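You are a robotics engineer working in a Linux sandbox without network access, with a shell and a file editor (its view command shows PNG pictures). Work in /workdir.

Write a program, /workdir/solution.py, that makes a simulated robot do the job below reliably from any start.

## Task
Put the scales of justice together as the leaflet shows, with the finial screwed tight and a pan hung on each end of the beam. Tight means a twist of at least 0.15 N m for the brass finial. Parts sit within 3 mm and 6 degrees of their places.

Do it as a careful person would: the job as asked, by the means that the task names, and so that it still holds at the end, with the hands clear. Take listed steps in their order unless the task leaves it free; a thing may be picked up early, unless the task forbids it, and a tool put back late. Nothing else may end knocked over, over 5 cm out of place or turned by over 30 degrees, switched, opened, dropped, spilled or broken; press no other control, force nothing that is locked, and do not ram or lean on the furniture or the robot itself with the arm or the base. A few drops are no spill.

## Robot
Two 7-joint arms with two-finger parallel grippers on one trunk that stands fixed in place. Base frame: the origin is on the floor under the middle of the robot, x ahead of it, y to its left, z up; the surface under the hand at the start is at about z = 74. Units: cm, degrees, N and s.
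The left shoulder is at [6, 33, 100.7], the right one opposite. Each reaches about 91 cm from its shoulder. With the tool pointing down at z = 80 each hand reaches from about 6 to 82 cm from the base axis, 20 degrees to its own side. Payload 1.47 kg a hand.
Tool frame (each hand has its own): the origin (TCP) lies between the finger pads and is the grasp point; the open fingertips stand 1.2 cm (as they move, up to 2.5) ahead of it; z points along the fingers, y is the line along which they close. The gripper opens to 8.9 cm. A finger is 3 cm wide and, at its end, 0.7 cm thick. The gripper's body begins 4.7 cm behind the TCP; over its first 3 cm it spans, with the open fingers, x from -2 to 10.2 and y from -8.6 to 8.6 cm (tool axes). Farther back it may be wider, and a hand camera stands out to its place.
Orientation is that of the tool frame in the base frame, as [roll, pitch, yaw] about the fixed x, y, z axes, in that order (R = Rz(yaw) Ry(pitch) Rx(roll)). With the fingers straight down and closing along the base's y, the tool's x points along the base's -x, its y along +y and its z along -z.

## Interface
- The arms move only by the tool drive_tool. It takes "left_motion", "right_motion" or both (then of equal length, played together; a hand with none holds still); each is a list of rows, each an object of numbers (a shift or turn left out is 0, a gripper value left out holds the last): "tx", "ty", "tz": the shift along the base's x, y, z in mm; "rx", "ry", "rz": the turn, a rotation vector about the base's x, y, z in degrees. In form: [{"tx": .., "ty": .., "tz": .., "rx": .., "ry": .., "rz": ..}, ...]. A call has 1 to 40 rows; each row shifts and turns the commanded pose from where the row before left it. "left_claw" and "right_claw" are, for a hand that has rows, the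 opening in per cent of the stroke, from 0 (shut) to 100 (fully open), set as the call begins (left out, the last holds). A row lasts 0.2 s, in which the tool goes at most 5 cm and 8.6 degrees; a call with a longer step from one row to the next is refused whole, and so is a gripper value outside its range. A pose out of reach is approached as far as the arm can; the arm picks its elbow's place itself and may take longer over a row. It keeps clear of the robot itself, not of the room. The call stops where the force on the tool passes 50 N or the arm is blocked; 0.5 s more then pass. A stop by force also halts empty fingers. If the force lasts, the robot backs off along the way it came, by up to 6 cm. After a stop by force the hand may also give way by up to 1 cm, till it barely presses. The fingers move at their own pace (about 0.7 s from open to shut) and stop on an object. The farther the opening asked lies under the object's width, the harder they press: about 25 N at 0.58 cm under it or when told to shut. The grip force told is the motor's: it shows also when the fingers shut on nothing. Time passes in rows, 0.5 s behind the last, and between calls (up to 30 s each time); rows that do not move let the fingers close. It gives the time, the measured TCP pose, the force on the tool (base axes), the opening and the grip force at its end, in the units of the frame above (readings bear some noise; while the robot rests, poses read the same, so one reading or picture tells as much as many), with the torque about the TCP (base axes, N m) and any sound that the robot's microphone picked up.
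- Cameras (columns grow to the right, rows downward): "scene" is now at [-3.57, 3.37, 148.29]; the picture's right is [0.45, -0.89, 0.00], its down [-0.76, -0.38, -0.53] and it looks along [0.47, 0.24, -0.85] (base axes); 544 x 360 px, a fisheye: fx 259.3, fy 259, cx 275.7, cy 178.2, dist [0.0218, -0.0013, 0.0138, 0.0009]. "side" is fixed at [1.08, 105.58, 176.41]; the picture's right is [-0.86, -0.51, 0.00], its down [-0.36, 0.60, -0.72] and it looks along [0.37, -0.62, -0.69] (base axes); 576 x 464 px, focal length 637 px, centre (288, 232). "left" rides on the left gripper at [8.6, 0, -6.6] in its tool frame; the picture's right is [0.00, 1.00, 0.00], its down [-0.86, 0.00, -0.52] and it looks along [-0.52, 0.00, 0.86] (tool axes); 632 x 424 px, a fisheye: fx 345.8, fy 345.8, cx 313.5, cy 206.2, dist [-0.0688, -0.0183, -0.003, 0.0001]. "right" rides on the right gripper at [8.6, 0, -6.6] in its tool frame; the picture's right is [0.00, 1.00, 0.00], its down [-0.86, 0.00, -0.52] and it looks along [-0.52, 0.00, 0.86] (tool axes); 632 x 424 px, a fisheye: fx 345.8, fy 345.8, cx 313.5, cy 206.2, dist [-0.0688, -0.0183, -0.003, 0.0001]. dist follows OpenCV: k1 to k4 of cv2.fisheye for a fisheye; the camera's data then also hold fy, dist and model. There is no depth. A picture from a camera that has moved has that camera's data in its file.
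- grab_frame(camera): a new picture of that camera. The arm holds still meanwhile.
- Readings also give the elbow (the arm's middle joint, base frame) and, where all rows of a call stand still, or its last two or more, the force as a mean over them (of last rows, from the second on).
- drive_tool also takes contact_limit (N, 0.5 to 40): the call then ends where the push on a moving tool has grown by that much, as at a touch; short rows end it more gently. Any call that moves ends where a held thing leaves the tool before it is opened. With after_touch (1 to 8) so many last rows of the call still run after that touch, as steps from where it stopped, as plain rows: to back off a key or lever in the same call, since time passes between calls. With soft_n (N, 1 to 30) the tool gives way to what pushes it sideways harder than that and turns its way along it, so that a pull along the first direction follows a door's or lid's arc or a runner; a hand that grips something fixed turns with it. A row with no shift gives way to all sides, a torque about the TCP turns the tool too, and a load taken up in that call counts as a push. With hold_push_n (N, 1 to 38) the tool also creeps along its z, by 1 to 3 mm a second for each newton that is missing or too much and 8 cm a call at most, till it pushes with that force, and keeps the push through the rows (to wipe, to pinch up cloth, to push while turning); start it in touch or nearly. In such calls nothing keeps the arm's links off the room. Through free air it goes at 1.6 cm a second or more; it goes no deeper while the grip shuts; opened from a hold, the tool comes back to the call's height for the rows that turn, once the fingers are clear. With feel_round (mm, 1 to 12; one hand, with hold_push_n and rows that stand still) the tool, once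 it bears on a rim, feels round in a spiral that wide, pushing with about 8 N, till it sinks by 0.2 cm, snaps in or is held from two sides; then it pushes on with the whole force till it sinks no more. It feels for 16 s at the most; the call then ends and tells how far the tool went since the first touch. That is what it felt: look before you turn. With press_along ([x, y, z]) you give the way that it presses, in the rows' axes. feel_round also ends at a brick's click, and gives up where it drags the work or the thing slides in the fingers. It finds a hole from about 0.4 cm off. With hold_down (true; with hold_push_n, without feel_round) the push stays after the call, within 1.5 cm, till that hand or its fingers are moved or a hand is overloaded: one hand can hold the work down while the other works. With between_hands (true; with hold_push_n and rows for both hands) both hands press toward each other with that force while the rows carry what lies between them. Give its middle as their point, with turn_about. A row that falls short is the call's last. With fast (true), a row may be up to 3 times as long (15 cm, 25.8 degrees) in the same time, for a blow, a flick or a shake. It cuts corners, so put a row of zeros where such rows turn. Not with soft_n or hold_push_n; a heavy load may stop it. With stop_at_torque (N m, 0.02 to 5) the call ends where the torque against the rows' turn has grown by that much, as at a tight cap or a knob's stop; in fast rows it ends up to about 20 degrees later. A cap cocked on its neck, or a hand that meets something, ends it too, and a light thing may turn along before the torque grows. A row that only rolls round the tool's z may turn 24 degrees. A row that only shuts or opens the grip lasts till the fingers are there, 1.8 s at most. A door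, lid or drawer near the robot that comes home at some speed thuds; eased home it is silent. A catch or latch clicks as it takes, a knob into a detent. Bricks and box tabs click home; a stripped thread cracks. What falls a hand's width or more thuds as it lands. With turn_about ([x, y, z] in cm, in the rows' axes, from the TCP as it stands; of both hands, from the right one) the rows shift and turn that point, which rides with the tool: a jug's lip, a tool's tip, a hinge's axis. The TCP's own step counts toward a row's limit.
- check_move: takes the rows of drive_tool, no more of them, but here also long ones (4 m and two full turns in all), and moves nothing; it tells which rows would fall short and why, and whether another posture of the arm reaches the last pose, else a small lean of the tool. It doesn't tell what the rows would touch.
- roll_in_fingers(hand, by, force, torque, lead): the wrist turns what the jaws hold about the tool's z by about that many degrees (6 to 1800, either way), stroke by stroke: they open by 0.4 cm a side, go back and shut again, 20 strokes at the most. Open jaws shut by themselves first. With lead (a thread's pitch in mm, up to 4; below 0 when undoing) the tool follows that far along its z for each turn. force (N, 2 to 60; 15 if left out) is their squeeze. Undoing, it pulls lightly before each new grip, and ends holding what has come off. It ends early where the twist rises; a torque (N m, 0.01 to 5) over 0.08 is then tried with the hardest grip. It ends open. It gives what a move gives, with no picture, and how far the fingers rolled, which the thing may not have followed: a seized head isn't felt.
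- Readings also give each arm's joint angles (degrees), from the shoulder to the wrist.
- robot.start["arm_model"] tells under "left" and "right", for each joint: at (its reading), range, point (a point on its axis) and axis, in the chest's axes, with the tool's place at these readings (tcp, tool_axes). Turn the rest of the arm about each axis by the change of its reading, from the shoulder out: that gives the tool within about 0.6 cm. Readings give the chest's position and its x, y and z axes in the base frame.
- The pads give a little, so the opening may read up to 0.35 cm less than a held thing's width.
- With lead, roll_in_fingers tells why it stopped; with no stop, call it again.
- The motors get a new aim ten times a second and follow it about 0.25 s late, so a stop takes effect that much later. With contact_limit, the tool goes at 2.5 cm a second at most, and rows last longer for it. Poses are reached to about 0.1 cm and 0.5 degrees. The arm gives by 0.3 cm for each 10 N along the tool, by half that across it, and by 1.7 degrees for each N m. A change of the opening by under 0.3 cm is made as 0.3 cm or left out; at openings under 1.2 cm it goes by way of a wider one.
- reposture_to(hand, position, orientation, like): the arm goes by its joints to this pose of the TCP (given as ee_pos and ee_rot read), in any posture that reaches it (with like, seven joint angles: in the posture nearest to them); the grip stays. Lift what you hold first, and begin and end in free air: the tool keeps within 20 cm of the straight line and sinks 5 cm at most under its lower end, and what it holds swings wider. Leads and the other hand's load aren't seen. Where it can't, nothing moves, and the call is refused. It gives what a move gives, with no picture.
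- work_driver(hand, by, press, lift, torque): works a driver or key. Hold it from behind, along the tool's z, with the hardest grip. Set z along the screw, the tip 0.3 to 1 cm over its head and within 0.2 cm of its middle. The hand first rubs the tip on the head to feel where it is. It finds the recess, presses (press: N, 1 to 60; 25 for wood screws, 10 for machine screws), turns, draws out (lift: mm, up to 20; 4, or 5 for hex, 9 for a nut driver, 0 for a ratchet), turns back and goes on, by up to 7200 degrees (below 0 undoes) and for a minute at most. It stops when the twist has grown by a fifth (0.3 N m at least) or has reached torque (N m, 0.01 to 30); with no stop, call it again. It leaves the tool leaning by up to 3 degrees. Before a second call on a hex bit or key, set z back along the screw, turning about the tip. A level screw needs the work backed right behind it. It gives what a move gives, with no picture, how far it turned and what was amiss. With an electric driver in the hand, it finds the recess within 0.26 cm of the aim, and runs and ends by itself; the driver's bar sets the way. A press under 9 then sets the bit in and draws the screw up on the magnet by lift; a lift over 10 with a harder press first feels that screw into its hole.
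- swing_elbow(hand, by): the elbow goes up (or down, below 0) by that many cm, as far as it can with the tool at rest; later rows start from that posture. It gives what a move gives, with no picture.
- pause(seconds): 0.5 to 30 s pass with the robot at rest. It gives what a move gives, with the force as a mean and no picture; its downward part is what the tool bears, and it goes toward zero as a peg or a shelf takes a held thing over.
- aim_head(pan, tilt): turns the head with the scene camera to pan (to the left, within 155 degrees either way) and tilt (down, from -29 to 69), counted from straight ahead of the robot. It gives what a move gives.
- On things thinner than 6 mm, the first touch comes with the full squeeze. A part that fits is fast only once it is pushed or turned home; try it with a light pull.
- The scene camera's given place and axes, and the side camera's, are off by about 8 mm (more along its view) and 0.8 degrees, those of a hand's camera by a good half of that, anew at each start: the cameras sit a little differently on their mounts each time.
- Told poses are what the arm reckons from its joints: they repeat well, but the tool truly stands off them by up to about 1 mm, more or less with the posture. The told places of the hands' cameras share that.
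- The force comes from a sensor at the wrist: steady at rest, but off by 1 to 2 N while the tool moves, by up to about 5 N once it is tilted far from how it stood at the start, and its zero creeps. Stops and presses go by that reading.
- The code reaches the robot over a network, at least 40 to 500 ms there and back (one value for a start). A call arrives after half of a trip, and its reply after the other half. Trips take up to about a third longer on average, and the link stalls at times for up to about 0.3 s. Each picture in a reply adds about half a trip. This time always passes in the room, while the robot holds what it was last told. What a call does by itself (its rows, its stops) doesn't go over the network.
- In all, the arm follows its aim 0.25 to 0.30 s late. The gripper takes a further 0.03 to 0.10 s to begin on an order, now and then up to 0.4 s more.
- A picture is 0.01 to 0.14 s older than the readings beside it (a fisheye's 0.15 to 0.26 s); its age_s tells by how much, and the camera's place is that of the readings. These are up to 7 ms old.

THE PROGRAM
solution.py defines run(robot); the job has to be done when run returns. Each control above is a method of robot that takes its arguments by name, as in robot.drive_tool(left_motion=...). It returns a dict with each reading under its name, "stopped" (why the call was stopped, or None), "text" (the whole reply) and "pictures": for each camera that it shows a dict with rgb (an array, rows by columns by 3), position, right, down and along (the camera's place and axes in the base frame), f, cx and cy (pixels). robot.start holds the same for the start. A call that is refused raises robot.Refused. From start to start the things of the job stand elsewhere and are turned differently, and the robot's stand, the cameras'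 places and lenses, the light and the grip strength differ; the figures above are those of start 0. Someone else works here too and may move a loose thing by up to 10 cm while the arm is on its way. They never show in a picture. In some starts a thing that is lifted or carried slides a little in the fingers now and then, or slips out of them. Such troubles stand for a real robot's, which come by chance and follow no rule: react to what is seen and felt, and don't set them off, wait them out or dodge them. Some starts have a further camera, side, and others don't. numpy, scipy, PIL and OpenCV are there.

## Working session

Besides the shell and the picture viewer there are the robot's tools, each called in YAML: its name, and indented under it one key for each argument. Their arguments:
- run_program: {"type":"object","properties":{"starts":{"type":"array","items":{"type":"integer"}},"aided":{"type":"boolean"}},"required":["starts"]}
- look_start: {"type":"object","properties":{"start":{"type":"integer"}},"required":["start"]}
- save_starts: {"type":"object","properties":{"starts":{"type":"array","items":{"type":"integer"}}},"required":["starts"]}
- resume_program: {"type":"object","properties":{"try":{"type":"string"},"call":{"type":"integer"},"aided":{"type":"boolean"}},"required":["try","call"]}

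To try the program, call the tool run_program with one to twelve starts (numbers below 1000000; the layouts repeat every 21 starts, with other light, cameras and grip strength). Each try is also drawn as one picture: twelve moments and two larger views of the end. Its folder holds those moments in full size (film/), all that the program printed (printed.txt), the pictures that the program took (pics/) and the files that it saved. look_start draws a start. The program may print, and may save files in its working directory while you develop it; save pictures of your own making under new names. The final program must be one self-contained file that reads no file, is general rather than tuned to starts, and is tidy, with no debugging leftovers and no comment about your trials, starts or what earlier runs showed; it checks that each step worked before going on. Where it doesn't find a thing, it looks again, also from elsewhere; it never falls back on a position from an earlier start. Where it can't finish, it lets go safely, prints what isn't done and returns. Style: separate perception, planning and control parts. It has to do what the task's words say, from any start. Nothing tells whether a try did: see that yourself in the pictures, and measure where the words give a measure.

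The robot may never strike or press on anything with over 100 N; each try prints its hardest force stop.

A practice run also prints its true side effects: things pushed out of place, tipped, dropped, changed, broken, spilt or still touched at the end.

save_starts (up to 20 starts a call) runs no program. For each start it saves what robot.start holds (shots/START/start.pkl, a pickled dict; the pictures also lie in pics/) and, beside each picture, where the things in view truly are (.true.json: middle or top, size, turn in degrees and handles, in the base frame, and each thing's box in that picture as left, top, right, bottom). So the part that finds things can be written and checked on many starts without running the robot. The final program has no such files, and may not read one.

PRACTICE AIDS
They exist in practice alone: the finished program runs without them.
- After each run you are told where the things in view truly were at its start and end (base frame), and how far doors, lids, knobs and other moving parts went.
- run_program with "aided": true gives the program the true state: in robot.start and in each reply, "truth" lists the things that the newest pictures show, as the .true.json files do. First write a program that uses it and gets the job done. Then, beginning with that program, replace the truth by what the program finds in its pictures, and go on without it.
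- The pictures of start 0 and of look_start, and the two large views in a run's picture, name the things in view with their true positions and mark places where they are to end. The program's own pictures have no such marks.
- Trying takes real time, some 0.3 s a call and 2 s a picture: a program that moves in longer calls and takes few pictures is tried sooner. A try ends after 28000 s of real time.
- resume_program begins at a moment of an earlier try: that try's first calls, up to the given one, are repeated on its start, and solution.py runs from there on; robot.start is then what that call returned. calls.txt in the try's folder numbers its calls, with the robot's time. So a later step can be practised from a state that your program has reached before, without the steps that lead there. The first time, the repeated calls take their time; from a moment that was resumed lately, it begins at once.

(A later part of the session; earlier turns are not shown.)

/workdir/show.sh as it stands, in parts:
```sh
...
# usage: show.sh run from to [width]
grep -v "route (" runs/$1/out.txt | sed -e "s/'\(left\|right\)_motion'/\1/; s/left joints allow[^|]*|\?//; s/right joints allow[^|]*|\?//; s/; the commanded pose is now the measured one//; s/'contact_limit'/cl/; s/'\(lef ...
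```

run_program:
  starts: [21,36,22,25,29,30]
  aided: true

```text
start 21: the program ran to its end; ended at 699 s after 254 calls; force stops 0; side effects: none; picture: runs/023_start21/film.png
truly, at the start (base frame, cm): marble plinth middle [66.9, 18.4, 82.2], turned -72.0 degrees; reeded column middle [76.3, 30.8, 79.5], turned -131.0 degrees; balance beam middle [46.7, 16.6, 75.2], turned 3.0 degrees; hanging pan middle [59.5, 62.9, 78.3], turned -24.0 degrees; hanging pan middle [54.7, -2.0, 78.3], turned 138.0 degrees; brass finial middle [66.5, 37.7, 75.2], turned 56.0 degrees
truly, at the end (base frame, cm): marble plinth middle [66.9, 18.4, 82.2], turned -72.0 degrees; reeded column middle [67.0, 18.4, 82.5], turned 158.0 degrees; balance beam middle [66.9, 18.5, 89.2], turned -72.0 degrees; hanging pan middle [69.5, 10.4, 85.8], turned -72.0 degrees; hanging pan middle [64.3, 26.5, 85.8], turned 108.0 degrees; brass finial middle [66.9, 18.4, 90.9], turned -1.0 degrees
the column sits 0.4 mm and 0.1 degrees from its place
the beam sits 0.8 mm and 0.1 degrees from its place
the finial has left the fingers
the finial sits 0.6 mm and 0.3 degrees from its place
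the finial is home and bears a twist of over 0.15 N m
the pan has left the fingers
the pan sits 1.1 mm and 0.8 degrees from its place
the pan sits 2.5 mm and 0.3 degrees from its place
the pan sits 0.9 mm and 0.6 degrees from its place
the pan sits 1.4 mm and 0.2 degrees from its place
The scales are put together.

start 36: the program ran to its end; ended at 1230 s after 478 calls; force stops 0; side effects: none; picture: runs/023_start36/film.png
truly, at the start (base frame, cm): marble plinth middle [69.3, 12.2, 82.2], turned 162.0 degrees; reeded column middle [71.0, 24.1, 79.5], turned -61.0 degrees; balance beam middle [77.9, -5.5, 75.2], turned 85.0 degrees; hanging pan middle [54.0, 25.7, 78.3], turned 164.0 degrees; hanging pan middle [57.1, -7.7, 78.3], turned 79.0 degrees; brass finial middle [58.1, 6.1, 75.2], turned -75.0 degrees
truly, at the end (base frame, cm): marble plinth middle [68.6, 11.8, 82.2], turned 155.0 degrees; reeded column middle [68.6, 11.8, 82.5], turned -15.0 degrees; balance beam middle [68.6, 11.8, 89.2], turned -25.0 degrees; hanging pan middle [76.4, 8.2, 85.8], turned 157.0 degrees; hanging pan middle [61.0, 15.5, 85.8], turned 154.0 degrees; brass finial middle [68.6, 11.8, 90.9], turned 175.0 degrees
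the column has left the fingers
the column has left the fingers
the column sits 0.2 mm and 0.1 degrees from its place
the beam has left the fingers
the fingers closed to 0.0 cm where the beam should be
the beam has left the fingers
the beam has left the fingers
the finial sits 0.1 mm and 0.1 degrees from its place
the finial is home and bears a twist of over 0.15 N m
the pan sits 2.4 mm and 1.0 degrees from its place
the pan sits 1.5 mm and 1.2 degrees from its place
the pan sits 1.7 mm and 1.8 degrees from its place
the pan sits 1.2 mm and 1.5 degrees from its place
The scales are put together.

start 22: the program ran to its end; ended at 730 s after 283 calls; force stops 0; side effects: none; picture: runs/023_start22/film.png
truly, at the start (base frame, cm): marble plinth middle [59.0, 25.1, 82.2], turned 112.0 degrees; reeded column middle [57.7, 39.0, 79.5], turned 55.0 degrees; balance beam middle [57.7, -1.6, 75.2], turned 73.0 degrees; hanging pan middle [42.3, 24.2, 78.3], turned -116.0 degrees; hanging pan middle [73.9, 27.4, 78.3], turned -65.0 degrees; brass finial middle [69.0, 59.1, 75.2], turned 104.0 degrees
truly, at the end (base frame, cm): marble plinth middle [59.0, 25.1, 82.2], turned 112.0 degrees; reeded column middle [59.1, 25.1, 82.5], turned -13.0 degrees; balance beam middle [59.0, 25.1, 89.2], turned -68.0 degrees; hanging pan middle [62.1, 17.3, 85.8], turned -67.0 degrees; hanging pan middle [56.0, 33.0, 85.8], turned -67.0 degrees; brass finial middle [59.0, 25.1, 90.9], turned 81.0 degrees
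the column sits 0.2 mm and 0.0 degrees from its place
the beam has left the fingers
the beam sits 0.8 mm and 0.2 degrees from its place
the fingers closed to 0.0 cm where the finial should be
the finial has left the fingers
the finial sits 1.5 mm and 0.2 degrees from its place
the finial is home and bears a twist of over 0.15 N m
the pan sits 0.9 mm and 1.5 degrees from its place
the pan sits 1.9 mm and 0.7 degrees from its place
the pan sits 1.0 mm and 1.8 degrees from its place
the pan sits 0.9 mm and 0.9 degrees from its place
The scales are put together.

start 25: the program ran to its end; ended at 588 s after 190 calls; force stops 0; side effects: none; picture: runs/023_start25/film.png
truly, at the start (base frame, cm): marble plinth middle [66.0, 13.1, 82.2], turned -96.0 degrees; reeded column middle [71.7, 30.9, 79.5], turned -142.0 degrees; balance beam middle [61.3, -6.2, 75.2], turned 104.0 degrees; hanging pan middle [72.3, 40.7, 78.3], turned 85.0 degrees; hanging pan middle [48.2, 18.5, 78.3], turned -33.0 degrees; brass finial middle [61.7, 53.0, 75.2], turned -1.0 degrees
truly, at the end (base frame, cm): marble plinth middle [66.0, 13.1, 82.2], turned -96.0 degrees; reeded column middle [65.9, 13.1, 82.5], turned -73.0 degrees; balance beam middle [66.0, 13.1, 89.2], turned -96.0 degrees; hanging pan middle [65.2, 4.7, 85.8], turned 86.0 degrees; hanging pan middle [66.8, 21.6, 85.8], turned -96.0 degrees; brass finial middle [66.0, 13.1, 90.9], turned 88.0 degrees
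the column sits 1.2 mm and 0.2 degrees from its place
the beam sits 0.1 mm and 0.3 degrees from its place
the finial sits 0.4 mm and 0.2 degrees from its place
the finial is home and bears a twist of over 0.15 N m
the pan sits 1.9 mm and 0.9 degrees from its place
the pan sits 2.7 mm and 0.8 degrees from its place
the pan sits 1.1 mm and 1.4 degrees from its place
the pan sits 0.2 mm and 0.6 degrees from its place
The scales are put together.

start 29: the program ran to its end; ended at 519 s after 185 calls; force stops 0; side effects: none; picture: runs/023_start29/film.png
truly, at the start (base frame, cm): marble plinth middle [59.8, 11.3, 82.2], turned -63.0 degrees; reeded column middle [80.1, 11.6, 79.5], turned -24.0 degrees; balance beam middle [69.2, -11.7, 75.2], turned -145.0 degrees; hanging pan middle [78.1, 28.7, 78.3], turned 44.0 degrees; hanging pan middle [62.3, -29.7, 78.3], turned -35.0 degrees; brass finial middle [61.3, 42.0, 75.2], turned 83.0 degrees
truly, at the end (base frame, cm): marble plinth middle [59.8, 11.3, 82.2], turned -63.0 degrees; reeded column middle [59.8, 11.4, 82.5], turned -86.0 degrees; balance beam middle [59.7, 11.3, 89.2], turned -63.0 degrees; hanging pan middle [55.9, 18.9, 85.8], turned 117.0 degrees; hanging pan middle [63.6, 3.8, 85.8], turned -63.0 degrees; brass finial middle [59.8, 11.3, 90.9], turned 111.0 degrees
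the column sits 2.6 mm and 0.1 degrees from its place
the beam sits 0.4 mm and 0.4 degrees from its place
the finial sits 1.2 mm and 0.3 degrees from its place
the finial is home and bears a twist of over 0.15 N m
the pan sits 1.7 mm and 0.4 degrees from its place
the pan sits 2.7 mm and 0.6 degrees from its place
the pan sits 0.6 mm and 0.1 degrees from its place
the pan sits 0.5 mm and 0.7 degrees from its place
The scales are put together.

start 30: the program ran to its end; ended at 727 s after 272 calls; force stops 0; side effects: none; picture: runs/023_start30/film.png
truly, at the start (base frame, cm): marble plinth middle [56.6, 5.9, 82.2], turned -1.0 degrees; reeded column middle [55.9, 17.3, 79.5], turned 136.0 degrees; balance beam middle [69.5, -7.7, 75.2], turned -81.0 degrees; hanging pan middle [48.5, 30.1, 78.3], turned 147.0 degrees; hanging pan middle [58.3, -15.9, 78.3], turned 143.0 degrees; brass finial middle [39.8, 24.6, 75.2], turned 14.0 degrees; leaflet middle [91.9, 1.1, 87.3], turned -82.0 degrees
truly, at the end (base frame, cm): marble plinth middle [56.6, 5.9, 82.2], turned -1.0 degrees; reeded column middle [56.6, 6.1, 82.5], turned 133.0 degrees; balance beam middle [56.7, 6.0, 89.2], turned -1.0 degrees; hanging pan middle [65.1, 5.8, 85.8], turned -1.0 degrees; hanging pan middle [48.2, 6.1, 85.8], turned 179.0 degrees; brass finial middle [56.6, 5.9, 90.9], turned 127.0 degrees
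the column sits 0.8 mm and 0.2 degrees from its place
the beam sits 0.2 mm and 0.1 degrees from its place
the finial has left the fingers
the finial sits 0.4 mm and 0.1 degrees from its place
the finial is home and bears a twist of over 0.15 N m
the pan has left the fingers
the pan sits 0.8 mm and 1.1 degrees from its place
the pan sits 0.7 mm and 0.4 degrees from its place
the pan sits 1.4 mm and 0.4 degrees from its place
the pan sits 1.4 mm and 0.6 degrees from its place
The scales are put together.
```

```bash
cd /workdir; cat /tmp/m1.txt | cut -c1-420; grep -n -v "^  " runs/023_start36/out.txt; grep -n -v "^  " runs/023_start22/out.txt | head -5
```

```text
12 {'seed': 1, 'drops': 3, 'moves': 2} 93s picks 19 | MOVED column [65.   5.9 79.5] | the column has moved | FALLS column [72.8  3.6 79.5] lean 0 | the column has left the fingers | MOVED beam [77.9  7.9 75.2] | the beam has moved | FALLS pan [81.5 32.1 76.3] lean 107 | the pan has left the fingers | there is no clear way for the left hand x2 | FALLS pan [77.3 28.4 76.3] lean 107 | the pan has left the fingers | ther
19 {'seed': 1, 'drops': 3, 'moves': 2} 48s picks 12 | FALLS beam [48.4  2.
0 {'seed': 2, 'drops': 4, 'moves': 1} 63s picks 9 | MOVED beam [49.6 25.1 75.2] | the beam has moved | FALLS pan [57.4 11.1 78.3] lean 0 | the pan has left the fingers | The scales are put together.
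1 {'seed': 2, 'drops': 4, 'moves': 1} 32s picks 8 | MOVED finial [54.9 -9.5 75.2] | the finial has moved | The scales are put together.
2 {'seed': 2, 'drops': 4, 'moves': 1} 45s picks 7 | MOVED pan [71.5 39.4 78.3] | the pan has moved | The scales are put together.
3 {'seed': 2, 'drops': 4, 'moves': 1} 29s picks 8 | MOVED beam [66.   9.4 75.2] | the beam has moved | The scales are put together.
4 {'seed': 2, 'drops': 4, 'moves': 1} 46s picks 8 | FALLS beam [59.  -6.2 75.2] lean 0 | the beam has left the fingers | FALLS finial [52.8  2.9 75.2] lean 90 | the finial has left the fingers | FALLS finial [47.   5.2 75.9] lean 0 | the finial has left the fingers | The scales are put together.
5 {'seed': 2, 'drops': 4, 'moves': 1} 45s picks 11 | MOVED column [78.7  3.1 79.5] | the column has moved | FALLS column [78.5  5.7 75.8] lean 92 | the column has left the fingers | The scales are put together.
6 {'seed': 2, 'drops': 4, 'moves': 1} 69s picks 14 | FALLS beam [67.5 -5.5 75.2] lean 0 | the beam has left the fingers | MOVED finial [ 36.7 -19.3  75.2] | the finial has moved | FALLS finial [63.2  7.1 75.2] lean 90 | the finial has left the fingers | The scales are put together.
7 {'seed': 2, 'drops': 4, 'moves': 1} 98s picks 11 | MOVED plinth [61.5 -1.1 82.2] | the plinth has moved | FALLS pan [64.2 38.1 76.3] lean 107 | the pan has left the fingers | FALLS pan [42.   7.4 76.3] lean 107 | the pan has left the fingers | The scales are put together.
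8 {'seed': 2, 'drops': 4, 'moves': 1} 120s picks 17 | MOVED beam [ 62.3 -17.4  75.2] | the beam has moved | FALLS pan [74.4 -7.8 78.3] lean 0 | the pan has left the fingers | FALLS pan [76.4  2.5 76.3] lean 107 | the pan has left the fingers | FALLS pan [68.2  0.6 76.3] lean 107 | the pan has left the fingers | FALLS pan [51.8 19.9 76.3] lean 107 | the pan has left the fingers | The scales are put together.
9 {'seed': 2, 'drops': 4, 'moves': 1} 56s picks 11 | MOVED column [64.9 18.  79.5] | the column has moved | FALLS column [55.3 17.6 79.5] lean 0 | the column has left the fingers | FALLS finial [ 42.8 -12.1  75.9] lean 0 | the finial has left the fingers | FALLS finial [ 42.1 -16.1  75.9] lean 0 | the finial has left the fingers | The scales are put together.
10 {'seed': 2, 'drops': 4, 'moves': 1} 34s picks 7 | MOVED finial [55.5 17.1 75.2] | the finial has moved | The scales are put together.
11 {'seed': 2, 'drops': 4, 'moves': 1} 54s picks 10 | MOVED beam [ 61.6 -26.6  75.2] | the beam has moved | FALLS finial [61.6 11.6 75.9] lean 0 | the finial has left the fingers | The scales are put together.
12 {'seed': 2, 'drops': 4, 'moves': 1} 65s picks 11 | FALLS column [57.8 13.7 75.8] lean 92 | the column has left the fingers | MOVED column [ 46.5 -23.8  79.5] | the column has moved | FALLS pan [71.1 54.2 76.3] lean 107 | the pan has left the fingers | The scales are put together.
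13 {'seed': 2, 'drops': 4, 'moves': 1} 62s picks 10 | MOVED finial [39.5 32.6 75.2] | the finial has moved | FALLS finial [40.8 -7.7 75.9] lean 0 | the finial has left the fingers | FALLS finial [35.6 -5.9 75.9] lean 0 | the finial has left the fingers | The scales are put together.
14 {'seed': 2, 'drops': 4, 'moves': 1} 78s picks 13 | MOVED column [64.1 27.4 79.5] | the column has moved | FALLS column [61.6 30.2 79.5] lean 180 | the column has left the fingers | FALLS column [45.   0.4 75.8] lean 92 | the column has left the fingers | FALLS finial [ 46.8 -12.6  75.2] lean 90 | the finial has left the fingers | FALLS pan [61.2 26.7 78.3] lean 0 | the pan has left the fingers | The scales are put
15 {'seed': 2, 'drops': 4, 'moves': 1} 65s picks 12 | FALLS column [72.9 23.3 79.5] lean 180 | the column has left the fingers | FALLS column [50.3 -4.7 79.5] lean 180 | the column has left the fingers | FALLS column [34.7  7.2 75.8] lean 92 | the column has left the fingers | FALLS column [53.3 -3.  79.5] lean 0 | the column has left the fingers | The scales are put together.
16 {'seed': 2, 'drops': 4, 'moves': 1} 45s picks 7 | MOVED pan [ 59.6 -18.7  78.3] | the pan has moved | The scales are put together.
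17 {'seed': 2, 'drops': 4, 'moves': 1} 70s picks 10 | FALLS pan [57.1 46.6 78.3] lean 0 | the pan has left the fingers | MOVED pan [62.9 53.6 78.3] | the pan has moved | FALLS pan [73.7  7.8 76.3] lean 107 | the pan has left the fingers | The scales are put together.
18 {'seed': 2, 'drops': 4, 'moves': 1} 144s picks 14 | FALLS beam [ 75.2 -18.   75.2] lean 0 | the beam has left the fingers | FALLS pan [ 57.  -13.9  76.3] lean 107 | the pan has left the fingers | FALLS pan [50.2  7.8 76.3] lean 107 | the pan has left the fingers | SHORT creep straight [ 50.5 -12.5  78.4] [ -80.  -37.  117.  137. -111.   17.  171.] 29.9 | the right hand stayed 4.2 cm and 0 degrees short (short) | M
19 {'seed': 2, 'drops': 4, 'moves': 1} 62s picks 11 | FALLS column [68.5  6.  79.5] lean 180 | the column has left the fingers | MOVED column [71.8 14.4 79.5] | the column has moved | FALLS column [ 40.9 -19.8  75.8] lean 92 | the column has left the fingers | FALLS column [59.  -0.2 79.5] lean 0 | the column has left the fingers | FALLS finial [51.3 -7.5 75.9] lean 0 | the finial has left the fingers | The scales ar
20 {'seed': 2, 'drops': 4, 'moves': 1} 78s picks 15 | FALLS column [55.7 50.8 79.5] lean 180 | the column has left the fingers | FALLS column [42.6 30.3 79.5] lean 0 | the column has left the fingers | FALLS beam [59.4  7.3 75. ] lean 90 | the beam has left the fingers | MOVED beam [51.3  3.3 75. ] | the beam has moved | FALLS beam [53.4 -6.2 74.7] lean 121 | the beam has left the fingers | The scales are put togethe
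45:the column has left the fingers
89:the column has left the fingers
185:the column sits 0.2 mm and 0.1 degrees from its place
200:the beam has left the fingers
247:the fingers closed to 0.0 cm where the beam should be
363:the beam has left the fingers
416:the beam has left the fingers
535:the finial sits 0.1 mm and 0.1 degrees from its place
560:the finial is home and bears a twist of over 0.15 N m
604:the pan sits 2.4 mm and 1.0 degrees from its place
650:the pan sits 1.5 mm and 1.2 degrees from its place
670:the pan sits 1.7 mm and 1.8 degrees from its place
672:the pan sits 1.2 mm and 1.5 degrees from its place
676:The scales are put together.
60:the column sits 0.2 mm and 0.0 degrees from its place
72:the beam has left the fingers
131:the beam sits 0.8 mm and 0.2 degrees from its place
181:the fingers closed to 0.0 cm where the finial should be
192:the finial has left the fingers
```

View /workdir/runs/023_start36/film.png

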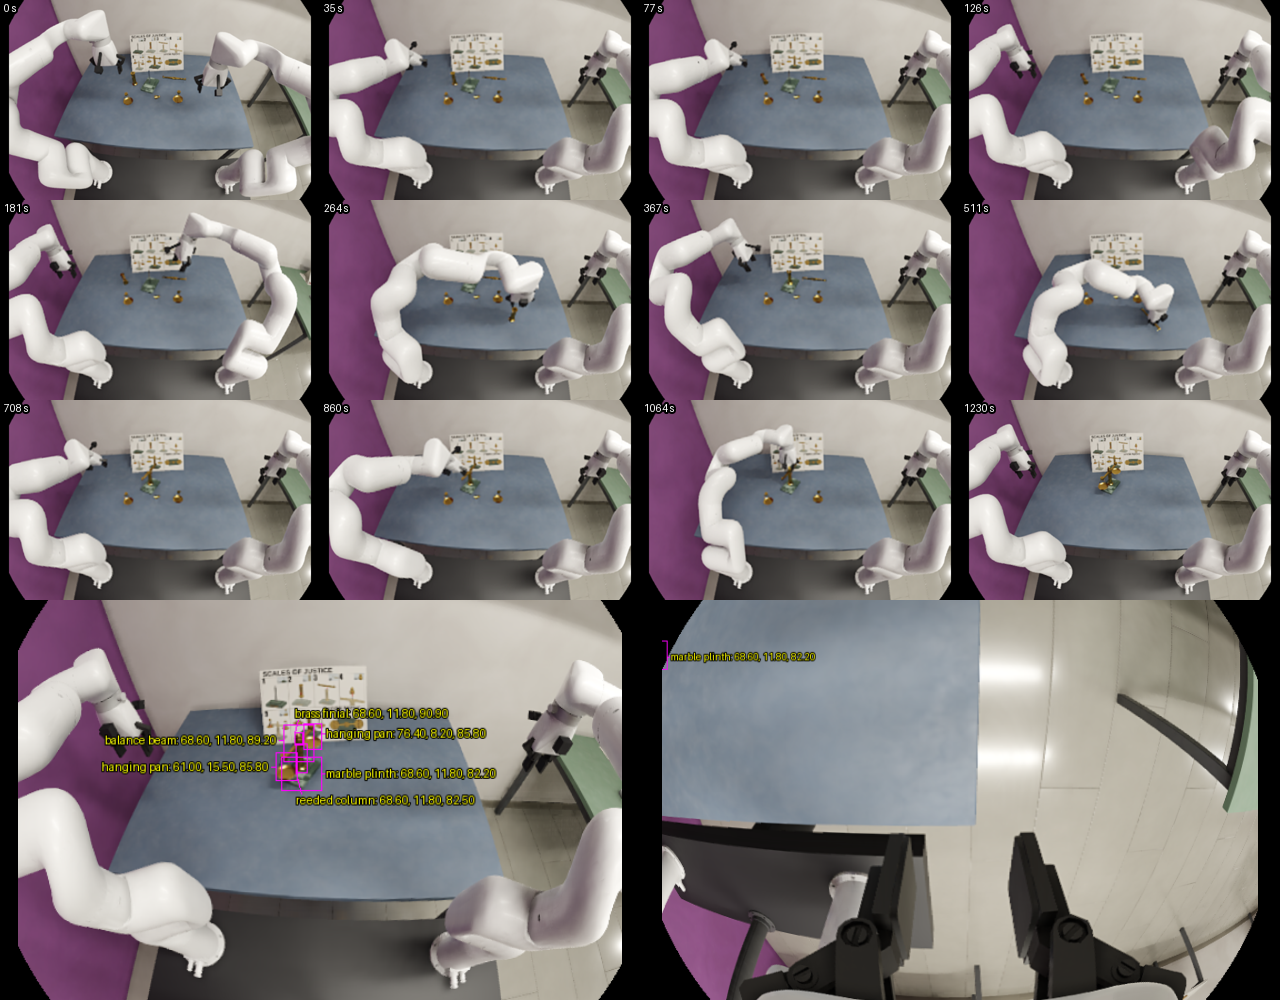

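```bash
cd /workdir && sed -n '36,130p' runs/023_start36/out.txt | grep -v "route (" | sed -e "s/'\(left\|right\)_motion'/\1/; s/'contact_limit'/cl/" | cut -c1-190 | grep -v "^   #.*\(repos\|drive {left: [0-9][0-9]\)" | head -70
```

```text
  view 7 call 28
  _confirm (0.1s) column True [71.   24.15 73.99] yaw 0.0 lean 0.0 fit 0.86 rise 0.00
   #29 t=66 drive {left: 1} -> p[69.45, 24.12, 92.29] r[179.7, -11.9, 0.1] F[-0.2, 0.1, 0.0] T0.0 w4.64 J[-7, 28, 19, 92, -13, 50, 16] 
   #31 t=71 drive {left: 1, 'left_claw': 0.0} -> p[70.8, 24.14, 85.47] r[-179.8, -11.9, 0.0] F[0.0, 0.4, -0.2] T0.01 w3.12 J[-5, 35, 16, 92, -16, 43, 18] 
the column has left the fingers
   #33 t=74 drive {left: 1, 'left_claw': 100.0} -> p[70.83, 24.08, 97.63] r[-179.8, -12.0, -0.1] F[0.0, 0.1, 0.0] T-0.01 w8.88 J[-5, 28, 18, 82, -12, 60, 15] 
   #34 t=77 drive {left: 9} -> p[57.96, 40.03, 103.0] r[180.0, -35.0, -0.1] F[0.0, -0.2, 0.1] T0.02 w8.88 J[-20, -12, 12, 133, 17, 25, -22] 
  view 8 call 36
  view 9 call 39
  view 10 call 42
   #45 t=100 drive {right: 17} -> p[58.03, -7.94, 103.01] r[179.9, -34.7, 0.1] F[1.8, 0.6, -0.3] T-0.08 w8.88 J[-1, 0, 31, 118, -30, 34, 50] 
  view 11 call 47
   #48 t=104 drive {right: 12} -> p[58.0, -6.04, 103.01] r[179.8, -12.2, -70.2] F[-0.6, 0.3, 0.0] T0.01 w8.88 J[12, 27, 28, 74, -24, 87, 111] 
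  view 12 call 50
   #51 t=111 drive {right: 27} -> p[58.09, -6.05, 102.99] r[-179.9, -15.0, 110.2] F[1.0, 0.0, 0.5] T0.05 w8.88 J[-24, 37, 67, 80, -19, 80, -71] 
  view 13 call 53
  _confirm (0.2s) plinth True [69.21 12.17 73.99] yaw 161.3 lean 0.0 fit 0.79 rise -0.00
  _confirm (0.3s) pan True [56.92 -7.8  73.99] yaw 78.9 lean 0.0 fit 0.89 rise 0.00
  _confirm (0.3s) pan True [53.88 25.8  73.99] yaw 163.5 lean 0.0 fit 0.92 rise 0.00
  _confirm (0.1s) column True [70.34 30.66 75.98] yaw -150.6 lean 91.8 fit 0.82 rise 0.00
  _confirm (0.1s) beam True [77.78 -5.54 73.97] yaw 84.4 lean 0.0 fit 0.85 rise 0.00
  _confirm (0.1s) finial True [57.44  7.94 75.22] yaw 105.9 lean 90.0 fit 0.81 rise 0.00
  survey (5.9s) plinth [69.21 12.17 73.99] yaw 161.3 lean 0.0; pan [56.92 -7.8  73.99] yaw 78.9 lean 0.0; pan [53.88 25.8  73.99] yaw 163.5 lean 0.0; column [70.34 30.66 75.98] yaw -150.6 le
  choose (3.5s) column cost 15.7 left w2.55 tool [75.21 33.41 77.02] tilt 18 -> table [37.24  1.25 75.98] yaw -150.0 lean 91.8
   #54 t=126 drive {right: 18} -> p[43.93, -51.99, 108.05] r[-179.8, 0.0, -0.1] F[0.4, 0.4, -0.2] T0.01 w8.88 J[-64, -13, 33, 109, 7, 82, -33] 
   #56 t=129 drive {left: 1, 'left_claw': 44.4} -> p[44.01, 52.01, 108.0] r[-179.9, -0.1, -0.2] F[-0.2, -0.1, -0.2] T0.0 w4.00 J[-27, -11, 0, 110, 0, 81, -27] 
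  view 14 call 59
  _confirm (0.0s) column True [70.37 30.76 75.98] yaw -150.2 lean 91.8 fit 0.66 rise -0.00
   #60 t=135 drive {left: 1} -> p[73.38, 32.43, 83.73] r[179.9, -18.2, 30.2] F[-0.6, 0.2, 0.0] T-0.02 w4.00 J[-1, 38, 5, 91, -20, 38, 47] 
   #62 t=140 drive {left: 1, 'left_claw': 0.0} -> p[75.23, 33.49, 77.03] r[-180.0, -18.1, 29.6] F[-0.5, -0.1, 0.1] T-0.02 w2.40 J[-3, 48, 5, 85, -23, 33, 48] 
the column has left the fingers
   #64 t=144 drive {left: 1, 'left_claw': 100.0} -> p[74.69, 32.78, 87.6] r[-180.0, -18.1, 29.6] F[-0.3, 0.1, -0.2] T-0.02 w8.88 J[-3, 37, 7, 85, -20, 44, 44] 
  view 15 call 67
  view 16 call 70
  view 17 call 73
   #76 t=169 drive {right: 17} -> p[57.98, -7.94, 102.93] r[-179.7, -34.8, -0.3] F[1.8, 0.4, -0.5] T-0.06 w8.88 J[-2, 0, 31, 119, -30, 34, 51] 
  view 18 call 78
   #79 t=174 drive {right: 12} -> p[58.04, -6.09, 102.9] r[-179.9, -12.2, -70.0] F[-0.4, 0.2, -0.1] T0.0 w8.88 J[12, 27, 29, 74, -24, 86, 111] 
  view 19 call 81
   #82 t=181 drive {right: 27} -> p[58.05, -6.03, 102.95] r[-179.9, -15.1, 110.1] F[1.0, -0.2, 0.1] T0.06 w8.88 J[-24, 37, 67, 80, -19, 79, -71] 
  view 20 call 84
  _confirm (0.4s) plinth True [69.21 12.18 73.99] yaw 161.2 lean 0.0 fit 0.80 rise -0.00
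  _confirm (0.6s) pan True [56.91 -7.8  73.99] yaw 78.6 lean 0.0 fit 0.89 rise 0.00
  _confirm (0.5s) pan True [53.88 25.81 73.99] yaw -16.4 lean 0.0 fit 0.92 rise 0.00
  _confirm (0.2s) column True [70.29 30.66 75.98] yaw -151.1 lean 91.8 fit 0.82 rise 0.00
  _confirm (0.2s) beam True [77.78 -5.54 73.97] yaw 84.4 lean 0.0 fit 0.86 rise 0.00
  _confirm (0.2s) finial True [57.41  7.96 75.22] yaw 106.3 lean 90.0 fit 0.84 rise 0.00
  survey (11.0s) plinth [69.21 12.18 73.99] yaw 161.2 lean 0.0; pan [56.91 -7.8  73.99] yaw 78.6 lean 0.0; pan [53.88 25.81 73.99] yaw -16.4 lean 0.0; column [70.29 30.66 75.98] yaw -151.1 l
  choose (4.4s) column cost 15.7 left w2.55 tool [75.18 33.36 77.02] tilt 18 -> table [37.24  1.25 75.98] yaw -150.0 lean 91.8
   #85 t=197 drive {right: 18} -> p[44.0, -52.03, 107.93] r[-179.9, 0.0, 0.2] F[-0.3, 0.1, 0.1] T0.02 w8.88 J[-67, -13, 36, 110, 8, 81, -34] 
   #87 t=200 drive {left: 1, 'left_claw': 44.4} -> p[44.01, 52.0, 108.02] r[179.9, -0.1, 0.0] F[-0.2, 0.1, 0.2] T-0.01 w3.96 J[-27, -10, 0, 110, 0, 81, -27] 
  view 21 call 90
  _confirm (0.0s) column True [70.3  30.74 75.98] yaw -150.7 lean 91.8 fit 0.76 rise -0.00
   #91 t=206 drive {left: 1} -> p[73.27, 32.38, 83.69] r[-179.8, -18.2, 29.0] F[0.1, 0.2, 0.1] T0.0 w3.96 J[-2, 38, 5, 91, -21, 38, 46] 
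   #93 t=211 drive {left: 1, 'left_claw': 0.0} -> p[75.28, 33.46, 77.07] r[-179.8, -18.2, 29.0] F[0.3, 0.4, 0.4] T0.02 w2.40 J[-1, 48, 3, 85, -22, 33, 46] 
```

```bash
cd /workdir && sed -n '186,450p' runs/023_start36/out.txt | grep -v "route (\|  view" | sed -e "s/'\(left\|right\)_motion'/\1/; s/'contact_limit'/cl/; s/ J\[[^]]*\]//" | cut -c1-210 | grep -v "^   #.*\(repos\|w8.88\)" | head -130
```

```text
  choose (4.6s) beam cost 13.0 right w1.95 tool [77.72 -6.2  77.04] tilt 45 -> seat [69.29 12.29 87.99] yaw 161.3 lean 0.0
   #138 t=310 drive {left: 17} -> p[43.93, 52.03, 108.01] r[179.7, 0.1, -0.3] F[0.1, -0.3, -0.9] T0.0 w4.60 
   #140 t=312 drive {right: 1, 'right_claw': 37.6} -> p[44.0, -52.04, 107.98] r[180.0, 0.1, 0.2] F[-0.2, -0.1, -0.2] T0.01 w3.40 
   #141 t=317 drive {right: 22} -> p[77.17, -11.82, 82.68] r[179.9, -45.3, 84.5] F[4.0, -0.1, 0.1] T0.47 w3.40 
  _confirm (0.1s) beam True [77.85 -5.53 73.97] yaw 84.6 lean 0.0 fit 0.81 rise 0.00
   #144 t=320 drive {right: 1} -> p[77.36, -11.18, 82.01] r[179.9, -45.2, 84.4] F[4.0, 0.1, 0.2] T0.45 w3.40 
   #145 t=324 drive {right: 17, cl: 6.0} -> p[77.81, -6.2, 77.0] r[180.0, -45.2, 84.9] F[4.3, -0.1, 0.1] T0.49 w3.40 
   #146 t=325 drive {right: 1, 'right_claw': 0.0} -> p[77.78, -6.19, 77.03] r[180.0, -45.2, 84.9] F[4.3, -0.2, 0.4] T0.49 w2.00 
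   #147 t=327 drive {right: 25} -> p[77.69, -6.23, 87.52] r[179.9, -45.2, 85.0] F[4.0, -0.1, 0.2] T0.45 w0.00 right joints allow a turn about the tool's z of: [270.0, -100.0] | stopped in row 5 (right hand): th
the beam has left the fingers
  _confirm (0.3s) plinth True [69.23 12.16 73.99] yaw 161.2 lean 0.0 fit 0.80 rise 0.00
  _confirm (0.4s) pan True [56.93 -7.81 73.99] yaw 78.9 lean 0.0 fit 0.89 rise 0.00
  _confirm (0.4s) pan True [53.9  25.79 73.99] yaw -16.0 lean 0.0 fit 0.93 rise 0.00
  _confirm (0.2s) beam True [76.68 -5.55 74.97] yaw -95.5 lean 90.0 fit 0.68 rise 0.00
  _confirm (0.1s) finial True [57.44  7.94 75.22] yaw 105.8 lean 90.0 fit 0.83 rise 0.00
  survey (9.3s) plinth [69.23 12.16 73.99] yaw 161.2 lean 0.0; pan [56.93 -7.81 73.99] yaw 78.9 lean 0.0; pan [53.9  25.79 73.99] yaw -16.0 lean 0.0; beam [76.68 -5.55 74.97] yaw -95.5 lean 90.0; finial [57.44 
  choose (0.0s) None
  drag (0.1s) beam cost 2.4 right w1.15 tool [75.78 -9.93 77.  ] tilt 20 -> table [73.68 -5.55 74.97] yaw -95.5 lean 90.0
   #172 t=384 drive {right: 1, 'right_claw': 28.7} -> p[43.99, -52.02, 108.0] r[-180.0, 0.1, -0.1] F[-0.1, 0.1, -0.1] T0.01 w2.56 
   #173 t=388 drive {right: 21} -> p[75.51, -12.63, 84.51] r[180.0, -20.3, 84.4] F[1.8, -0.3, 0.3] T0.11 w2.56 
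  _confirm (0.0s) beam True [76.68 -5.62 74.97] yaw -95.6 lean 90.0 fit 0.49 rise -0.00
   #176 t=391 drive {right: 1} -> p[75.54, -12.4, 83.62] r[180.0, -20.2, 84.5] F[2.1, 0.1, 1.0] T0.13 w2.56 
   #177 t=395 drive {right: 17, cl: 6.0} -> p[75.82, -9.93, 76.99] r[180.0, -20.2, 84.5] F[1.7, 0.0, 0.1] T0.1 w2.56 
   #178 t=396 drive {right: 1, 'right_claw': 0.0} -> p[75.83, -9.94, 77.0] r[180.0, -20.2, 84.5] F[1.9, -0.2, -0.1] T0.12 w0.00 
   #179 t=397 drive {right: 1, 'right_claw': 28.7} -> p[75.83, -9.93, 77.01] r[180.0, -20.2, 84.5] F[2.0, -0.3, 0.0] T0.12 w2.60 
   #180 t=400 drive {right: 10} -> p[75.6, -12.64, 84.48] r[180.0, -20.3, 84.5] F[1.9, 0.0, 0.1] T0.11 w2.60 
  _confirm (0.0s) beam False [ 71.56 -13.68  75.35] yaw -89.6 lean 121.0 fit 0.27 rise -0.00
the fingers closed to 0.0 cm where the beam should be
  _confirm (0.3s) plinth True [69.23 12.16 73.99] yaw 161.2 lean 0.0 fit 0.81 rise 0.00
  _confirm (0.4s) pan True [56.92 -7.8  73.99] yaw 78.8 lean 0.0 fit 0.88 rise 0.00
  _confirm (0.4s) pan True [53.9  25.79 73.99] yaw 164.0 lean 0.0 fit 0.92 rise 0.00
  _confirm (0.2s) beam True [ 71.29 -13.85  74.97] yaw -93.8 lean 90.0 fit 0.71 rise 0.00
  _confirm (0.1s) finial True [57.44  7.95 75.22] yaw 106.0 lean 90.0 fit 0.81 rise 0.00
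  survey (9.0s) plinth [69.23 12.16 73.99] yaw 161.2 lean 0.0; pan [56.92 -7.8  73.99] yaw 78.8 lean 0.0; pan [53.9  25.79 73.99] yaw 164.0 lean 0.0; beam [ 71.29 -13.85  74.97] yaw -93.8 lean 90.0; finial [57.
  choose (4.1s) beam cost 11.1 right w0.95 tool [ 70.57 -17.41  77.35] tilt 0 -> table [ 42.47 -16.81  75.3 ] yaw 30.0 lean 48.0
   #206 t=461 drive {right: 1, 'right_claw': 26.4} -> p[44.03, -52.03, 108.01] r[-180.0, 0.1, 0.2] F[-0.2, 0.5, 0.1] T0.0 w2.36 
   #207 t=465 drive {right: 19} -> p[70.59, -17.35, 85.31] r[-179.8, 0.1, 85.8] F[-0.3, 0.2, 0.4] T0.0 w2.36 
  _confirm (0.0s) beam True [ 71.34 -13.85  74.97] yaw -94.1 lean 90.0 fit 0.67 rise 0.00
   #210 t=468 drive {right: 1} -> p[70.63, -17.43, 84.33] r[-179.9, 0.0, 85.8] F[-0.3, 0.4, 0.3] T0.0 w2.36 
   #211 t=472 drive {right: 16, cl: 6.0} -> p[70.56, -17.37, 77.33] r[-179.8, 0.1, 85.8] F[-0.4, 0.3, 0.0] T0.01 w2.36 
   #212 t=472 drive {right: 1, 'right_claw': 0.0} -> p[70.55, -17.38, 77.32] r[-179.8, 0.1, 85.8] F[-0.4, 0.1, 0.2] T0.03 w1.00 
   #213 t=477 drive {right: 18} -> p[39.93, -19.65, 79.81] r[-138.1, -0.2, 30.1] F[1.5, 0.4, -1.5] T0.22 w1.00 
  locate_held (0.1s) [ 42.25 -17.26  78.07] yaw -150.7 lean 48.9 in tool [3.19 0.52 1.94] fit 0.74
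   #216 t=480 drive {right: 5, cl: 6.0} -> p[40.21, -19.22, 78.6] r[-137.2, 1.0, 30.7] F[1.7, 0.0, -1.2] T0.21 w1.00 
   #217 t=482 drive {right: 8, cl: 3.0} -> p[40.31, -19.19, 77.45] r[-137.3, 0.8, 30.9] F[1.4, 0.3, 0.4] T0.22 w1.00 right joints allow a turn about the tool's z of: [240.0, -190.0] | stopped in row 8 (right ha
   #218 t=483 drive {right: 1, 'right_claw': 26.4} -> p[40.19, -19.22, 77.44] r[-137.0, 1.3, 30.9] F[1.3, 0.3, 0.3] T0.18 w2.36 
   #219 t=486 drive {right: 11} -> p[43.19, -23.8, 83.28] r[-137.1, 1.2, 30.7] F[1.8, 0.3, 0.4] T0.23 w2.36 
  _confirm (0.0s) beam True [ 42.15 -15.59  74.97] yaw -145.0 lean 90.0 fit 0.74 rise -0.00
  choose (4.2s) beam cost 10.8 left w0.95 tool [ 38.93 -17.26  77.35] tilt 0 -> table [42.    3.06 75.3 ] yaw 0.0 lean 48.0
   #222 t=496 drive {right: 16} -> p[43.94, -52.06, 108.05] r[179.8, -0.2, 0.1] F[-0.2, 0.7, 0.1] T0.01 w2.36 
   #224 t=498 drive {left: 1, 'left_claw': 26.4} -> p[43.98, 52.04, 107.98] r[-179.8, 0.2, -0.2] F[-0.1, 0.5, 0.2] T-0.01 w2.36 
   #225 t=505 drive {left: 28} -> p[38.95, -17.24, 85.3] r[-179.8, 0.1, 34.7] F[0.0, 0.4, 0.2] T0.01 w2.36 
  _confirm (0.0s) beam True [ 42.18 -15.59  74.97] yaw -144.8 lean 90.0 fit 0.70 rise 0.00
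   #228 t=507 drive {left: 1} -> p[38.99, -17.31, 84.36] r[-179.8, 0.1, 35.3] F[-0.2, 0.6, 0.2] T-0.01 w2.36 
   #229 t=511 drive {left: 17, cl: 6.0} -> p[38.97, -17.31, 77.31] r[-179.9, 0.1, 35.2] F[0.1, 0.5, 0.3] T-0.01 w2.36 
   #230 t=512 drive {left: 1, 'left_claw': 0.0} -> p[38.97, -17.31, 77.3] r[-179.9, 0.1, 35.2] F[0.0, 0.3, 0.4] T-0.01 w1.00 
   #231 t=516 drive {left: 15} -> p[38.44, 1.85, 79.82] r[-138.0, 0.1, -0.1] F[-0.1, 0.4, -1.5] T-0.02 w1.00 
  locate_held (0.2s) [42.34  2.65 78.17] yaw 178.4 lean 48.4 in tool [3.9  0.51 1.81] fit 0.81
   #234 t=519 drive {left: 5, cl: 6.0} -> p[38.2, 2.08, 78.58] r[-137.6, 0.9, 1.4] F[0.1, 0.6, -1.1] T0.0 w1.00 
   #235 t=521 drive {left: 9, cl: 3.0} -> p[38.17, 2.16, 77.04] r[-137.6, 0.9, 1.4] F[-0.2, 0.6, -1.1] T-0.02 w1.00 
   #236 t=522 drive {left: 1, 'left_claw': 26.4} -> p[38.17, 2.17, 77.08] r[-137.6, 0.9, 1.4] F[0.0, 1.3, 1.7] T0.01 w2.32 
   #237 t=525 drive {left: 10} -> p[38.36, -3.22, 82.94] r[-137.6, 0.9, 1.3] F[-0.1, 0.5, -0.1] T-0.02 w2.36 
  _confirm (0.1s) beam False [41.94  4.62 73.97] yaw -2.3 lean 0.0 fit 0.35 rise 0.00
  _confirm (0.5s) plinth True [69.23 12.16 73.99] yaw 161.2 lean 0.0 fit 0.80 rise 0.00
  _confirm (0.5s) pan True [56.92 -7.8  73.99] yaw 78.8 lean 0.0 fit 0.89 rise 0.00
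  _confirm (0.5s) pan True [53.9  25.79 73.99] yaw 163.7 lean 0.0 fit 0.91 rise 0.00
  _confirm (0.3s) beam True [41.61  3.87 73.97] yaw 172.7 lean 0.0 fit 0.87 rise 0.00
  _confirm (0.1s) finial True [57.43  7.94 75.22] yaw 106.4 lean 90.0 fit 0.83 rise 0.00
  survey (12.8s) plinth [69.23 12.16 73.99] yaw 161.2 lean 0.0; pan [56.92 -7.8  73.99] yaw 78.8 lean 0.0; pan [53.9  25.79 73.99] yaw 163.7 lean 0.0; beam [41.61  3.87 73.97] yaw 172.7 lean 0.0; finial [57.43 
  choose (0.3s) beam cost 4.8 left w1.95 tool [41.61  3.87 76.67] tilt 0 -> seat [69.23 12.16 87.99] yaw 161.2 lean 0.0
   #264 t=587 drive {left: 1, 'left_claw': 37.6} -> p[44.0, 52.0, 107.97] r[-179.8, -0.1, 0.1] F[0.1, 0.7, 0.1] T-0.01 w3.36 
   #265 t=592 drive {left: 21} -> p[41.59, 3.78, 84.66] r[179.7, 0.1, -7.3] F[0.0, 0.7, 0.2] T0.0 w3.36 
  _confirm (0.0s) beam True [41.78  3.9  73.97] yaw 172.6 lean 0.0 fit 0.81 rise 0.00
   #268 t=594 drive {left: 1} -> p[41.76, 3.91, 83.73] r[179.7, 0.1, -7.2] F[-0.1, 0.5, 0.2] T-0.01 w3.36 
   #269 t=598 drive {left: 17, cl: 6.0} -> p[41.82, 3.89, 76.67] r[179.7, 0.0, -7.2] F[0.0, 0.2, 0.4] T0.0 w3.36 
   #270 t=599 drive {left: 1, 'left_claw': 0.0} -> p[41.79, 3.9, 76.66] r[179.7, 0.0, -7.5] F[0.3, 0.3, 0.5] T0.0 w2.00 
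   #271 t=601 drive {left: 16} -> p[46.55, 3.61, 96.94] r[176.3, 0.7, -9.1] F[-0.2, 0.5, 0.2] T0.0 w0.00 left joints allow a turn about the tool's z of: [200.0, -150.0] | heard: thud | stopped in row 8 (left ha
the beam has left the fingers
   #272 t=603 drive {left: 1, 'left_claw': 100.0} -> p[46.56, 3.63, 96.99] r[176.3, 0.7, -9.1] F[-0.1, 0.6, 0.3] T-0.01 w8.84 
   #273 t=606 drive {left: 14} -> p[58.0, 39.98, 102.96] r[-179.8, -35.1, 0.0] F[-0.2, 0.5, 0.3] T-0.06 w8.84 
   #276 t=612 drive {left: 16} -> p[57.99, 23.93, 102.92] r[-180.0, -15.0, 90.0] F[0.1, 0.6, -0.1] T-0.01 w8.84 
   #279 t=619 drive {left: 27} -> p[57.99, 32.0, 103.01] r[-179.8, -15.0, -90.0] F[0.1, 0.4, 0.1] T-0.01 w8.84 
   #282 t=624 drive {left: 15} -> p[44.01, 51.99, 108.0] r[179.6, 0.1, 0.0] F[0.0, 0.4, 0.5] T-0.01 w8.84 
  _confirm (0.3s) plinth True [69.22 12.16 73.99] yaw 161.2 lean 0.0 fit 0.80 rise 0.00
  _confirm (0.4s) pan True [56.92 -7.82 73.99] yaw 78.9 lean 0.0 fit 0.89 rise 0.00
  _confirm (0.4s) pan True [53.89 25.78 73.99] yaw -16.4 lean 0.0 fit 0.91 rise 0.00
  _confirm (0.2s) beam True [41.49  3.8  73.97] yaw 172.1 lean 0.0 fit 0.86 rise 0.00
  _confirm (0.1s) finial True [57.45  7.95 75.22] yaw 105.4 lean 90.0 fit 0.75 rise 0.00
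  survey (9.1s) plinth [69.22 12.16 73.99] yaw 161.2 lean 0.0; pan [56.92 -7.82 73.99] yaw 78.9 lean 0.0; pan [53.89 25.78 73.99] yaw -16.4 lean 0.0; beam [41.49  3.8  73.97] yaw 172.1 lean 0.0; finial [57.45  
  choose (0.2s) beam cost 4.8 left w1.95 tool [41.49  3.8  76.67] tilt 0 -> seat [69.22 12.16 87.99] yaw 161.2 lean 0.0
   #295 t=659 drive {left: 1, 'left_claw': 37.6} -> p[44.01, 52.0, 107.97] r[180.0, -0.2, -0.2] F[-0.1, 0.3, -0.1] T0.0 w3.32 
   #296 t=664 drive {left: 21} -> p[41.47, 3.76, 84.7] r[179.8, 0.3, -7.8] F[0.1, 0.3, 0.1] T-0.01 w3.32 
  _confirm (0.1s) beam True [41.68  3.85 73.97] yaw 172.0 lean 0.0 fit 0.81 rise 0.00
   #299 t=666 drive {left: 1} -> p[41.64, 3.83, 83.64] r[179.8, 0.3, -7.8] F[-0.1, 0.2, 0.1] T0.0 w3.32 
   #300 t=670 drive {left: 16, cl: 6.0} -> p[41.69, 3.88, 76.75] r[179.9, -0.1, -7.8] F[0.2, 0.3, -0.1] T0.0 w3.32 
   #301 t=671 drive {left: 1, 'left_claw': 0.0} -> p[41.68, 3.9, 76.74] r[179.9, -0.1, -7.8] F[0.0, 0.5, 0.1] T-0.01 w2.00 
   #302 t=675 drive {left: 16} -> p[69.19, 12.2, 95.08] r[-179.9, 0.0, -18.5] F[-0.1, 0.4, -1.8] T-0.02 w2.00 
  locate_held (0.3s) [69.3  12.16 92.22] yaw 161.3 lean 0.3 in tool [0.13 0.01 2.82] fit 0.73
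  _confirm (0.1s) plinth True [69.24 12.29 73.99] yaw 161.4 lean 0.0 fit 0.89 rise 0.02
   #305 t=678 drive {left: 5, cl: 6.0} -> p[69.16, 12.35, 93.68] r[179.9, 0.3, -18.5] F[0.2, 0.7, -1.1] T-0.01 w2.00 
  locate_held (0.3s) [69.25 12.3  90.85] yaw 161.3 lean 0.1 in tool [ 0.15 -0.01  2.82] fit 0.74
  _confirm (0.1s) plinth True [69.28 12.31 73.99] yaw 161.3 lean 0.0 fit 0.86 rise 0.03
   #308 t=681 drive {left: 1, cl: 6.0} -> p[69.13, 12.34, 93.66] r[179.9, 0.4, -18.5] F[-0.2, 0.3, -1.4] T-0.01 w2.00 
   #309 t=684 drive {left: 17, cl: 3.0} -> p[69.19, 12.4, 91.42] r[179.9, 0.4, -18.5] F[0.9, 0.2, -1.8] T0.0 w2.00 left joints allow a turn about the tool's z of: [190.0, -180.0] | stopped in row 12 (left hand)
   #310 t=701 drive {left: 1, 'hold_push_n': 4, 'feel_round': 4, 'press_along': [0, 0, -1]} -> p[69.41, 12.35, 91.84] r[-179.7, 0.8, -18.2] F[-0.5, 3.8, 3.7] T-0.01 w0.44 left joints allow a turn about the tool
the beam has left the fingers
   #311 t=702 drive {left: 4} -> p[69.26, 11.97, 93.97] r[179.6, -0.2, -18.8] F[1.0, 0.4, -0.1] T0.0 w0.00 
   #312 t=703 drive {left: 4} -> p[69.03, 12.08, 93.61] r[179.6, 0.5, -18.8] F[-0.1, 0.3, -0.1] T0.0 w0.00 left joints allow a turn about the tool's z of: [190.0, -180.0] | stopped in row 1 (left hand): the hel
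  _confirm (0.3s) plinth True [68.56 11.8  73.99] yaw 155.1 lean 0.0 fit 0.76 rise 0.00
  _confirm (0.3s) pan True [56.91 -7.79 73.99] yaw 78.7 lean 0.0 fit 0.89 rise 0.00
  _confirm (0.3s) pan True [53.89 25.81 73.99] yaw 163.5 lean 0.0 fit 0.92 rise 0.00
  _confirm (0.1s) finial True [57.42  7.96 75.22] yaw 106.4 lean 90.0 fit 0.80 rise 0.00
  survey (31.8s) plinth [68.56 11.8  73.99] yaw 155.1 lean 0.0; pan [56.91 -7.79 73.99] yaw 78.7 lean 0.0; pan [53.89 25.81 73.99] yaw 163.5 lean 0.0; finial [57.42  7.96 75.22] yaw 106.4 lean 90.0; leaflet [86
```

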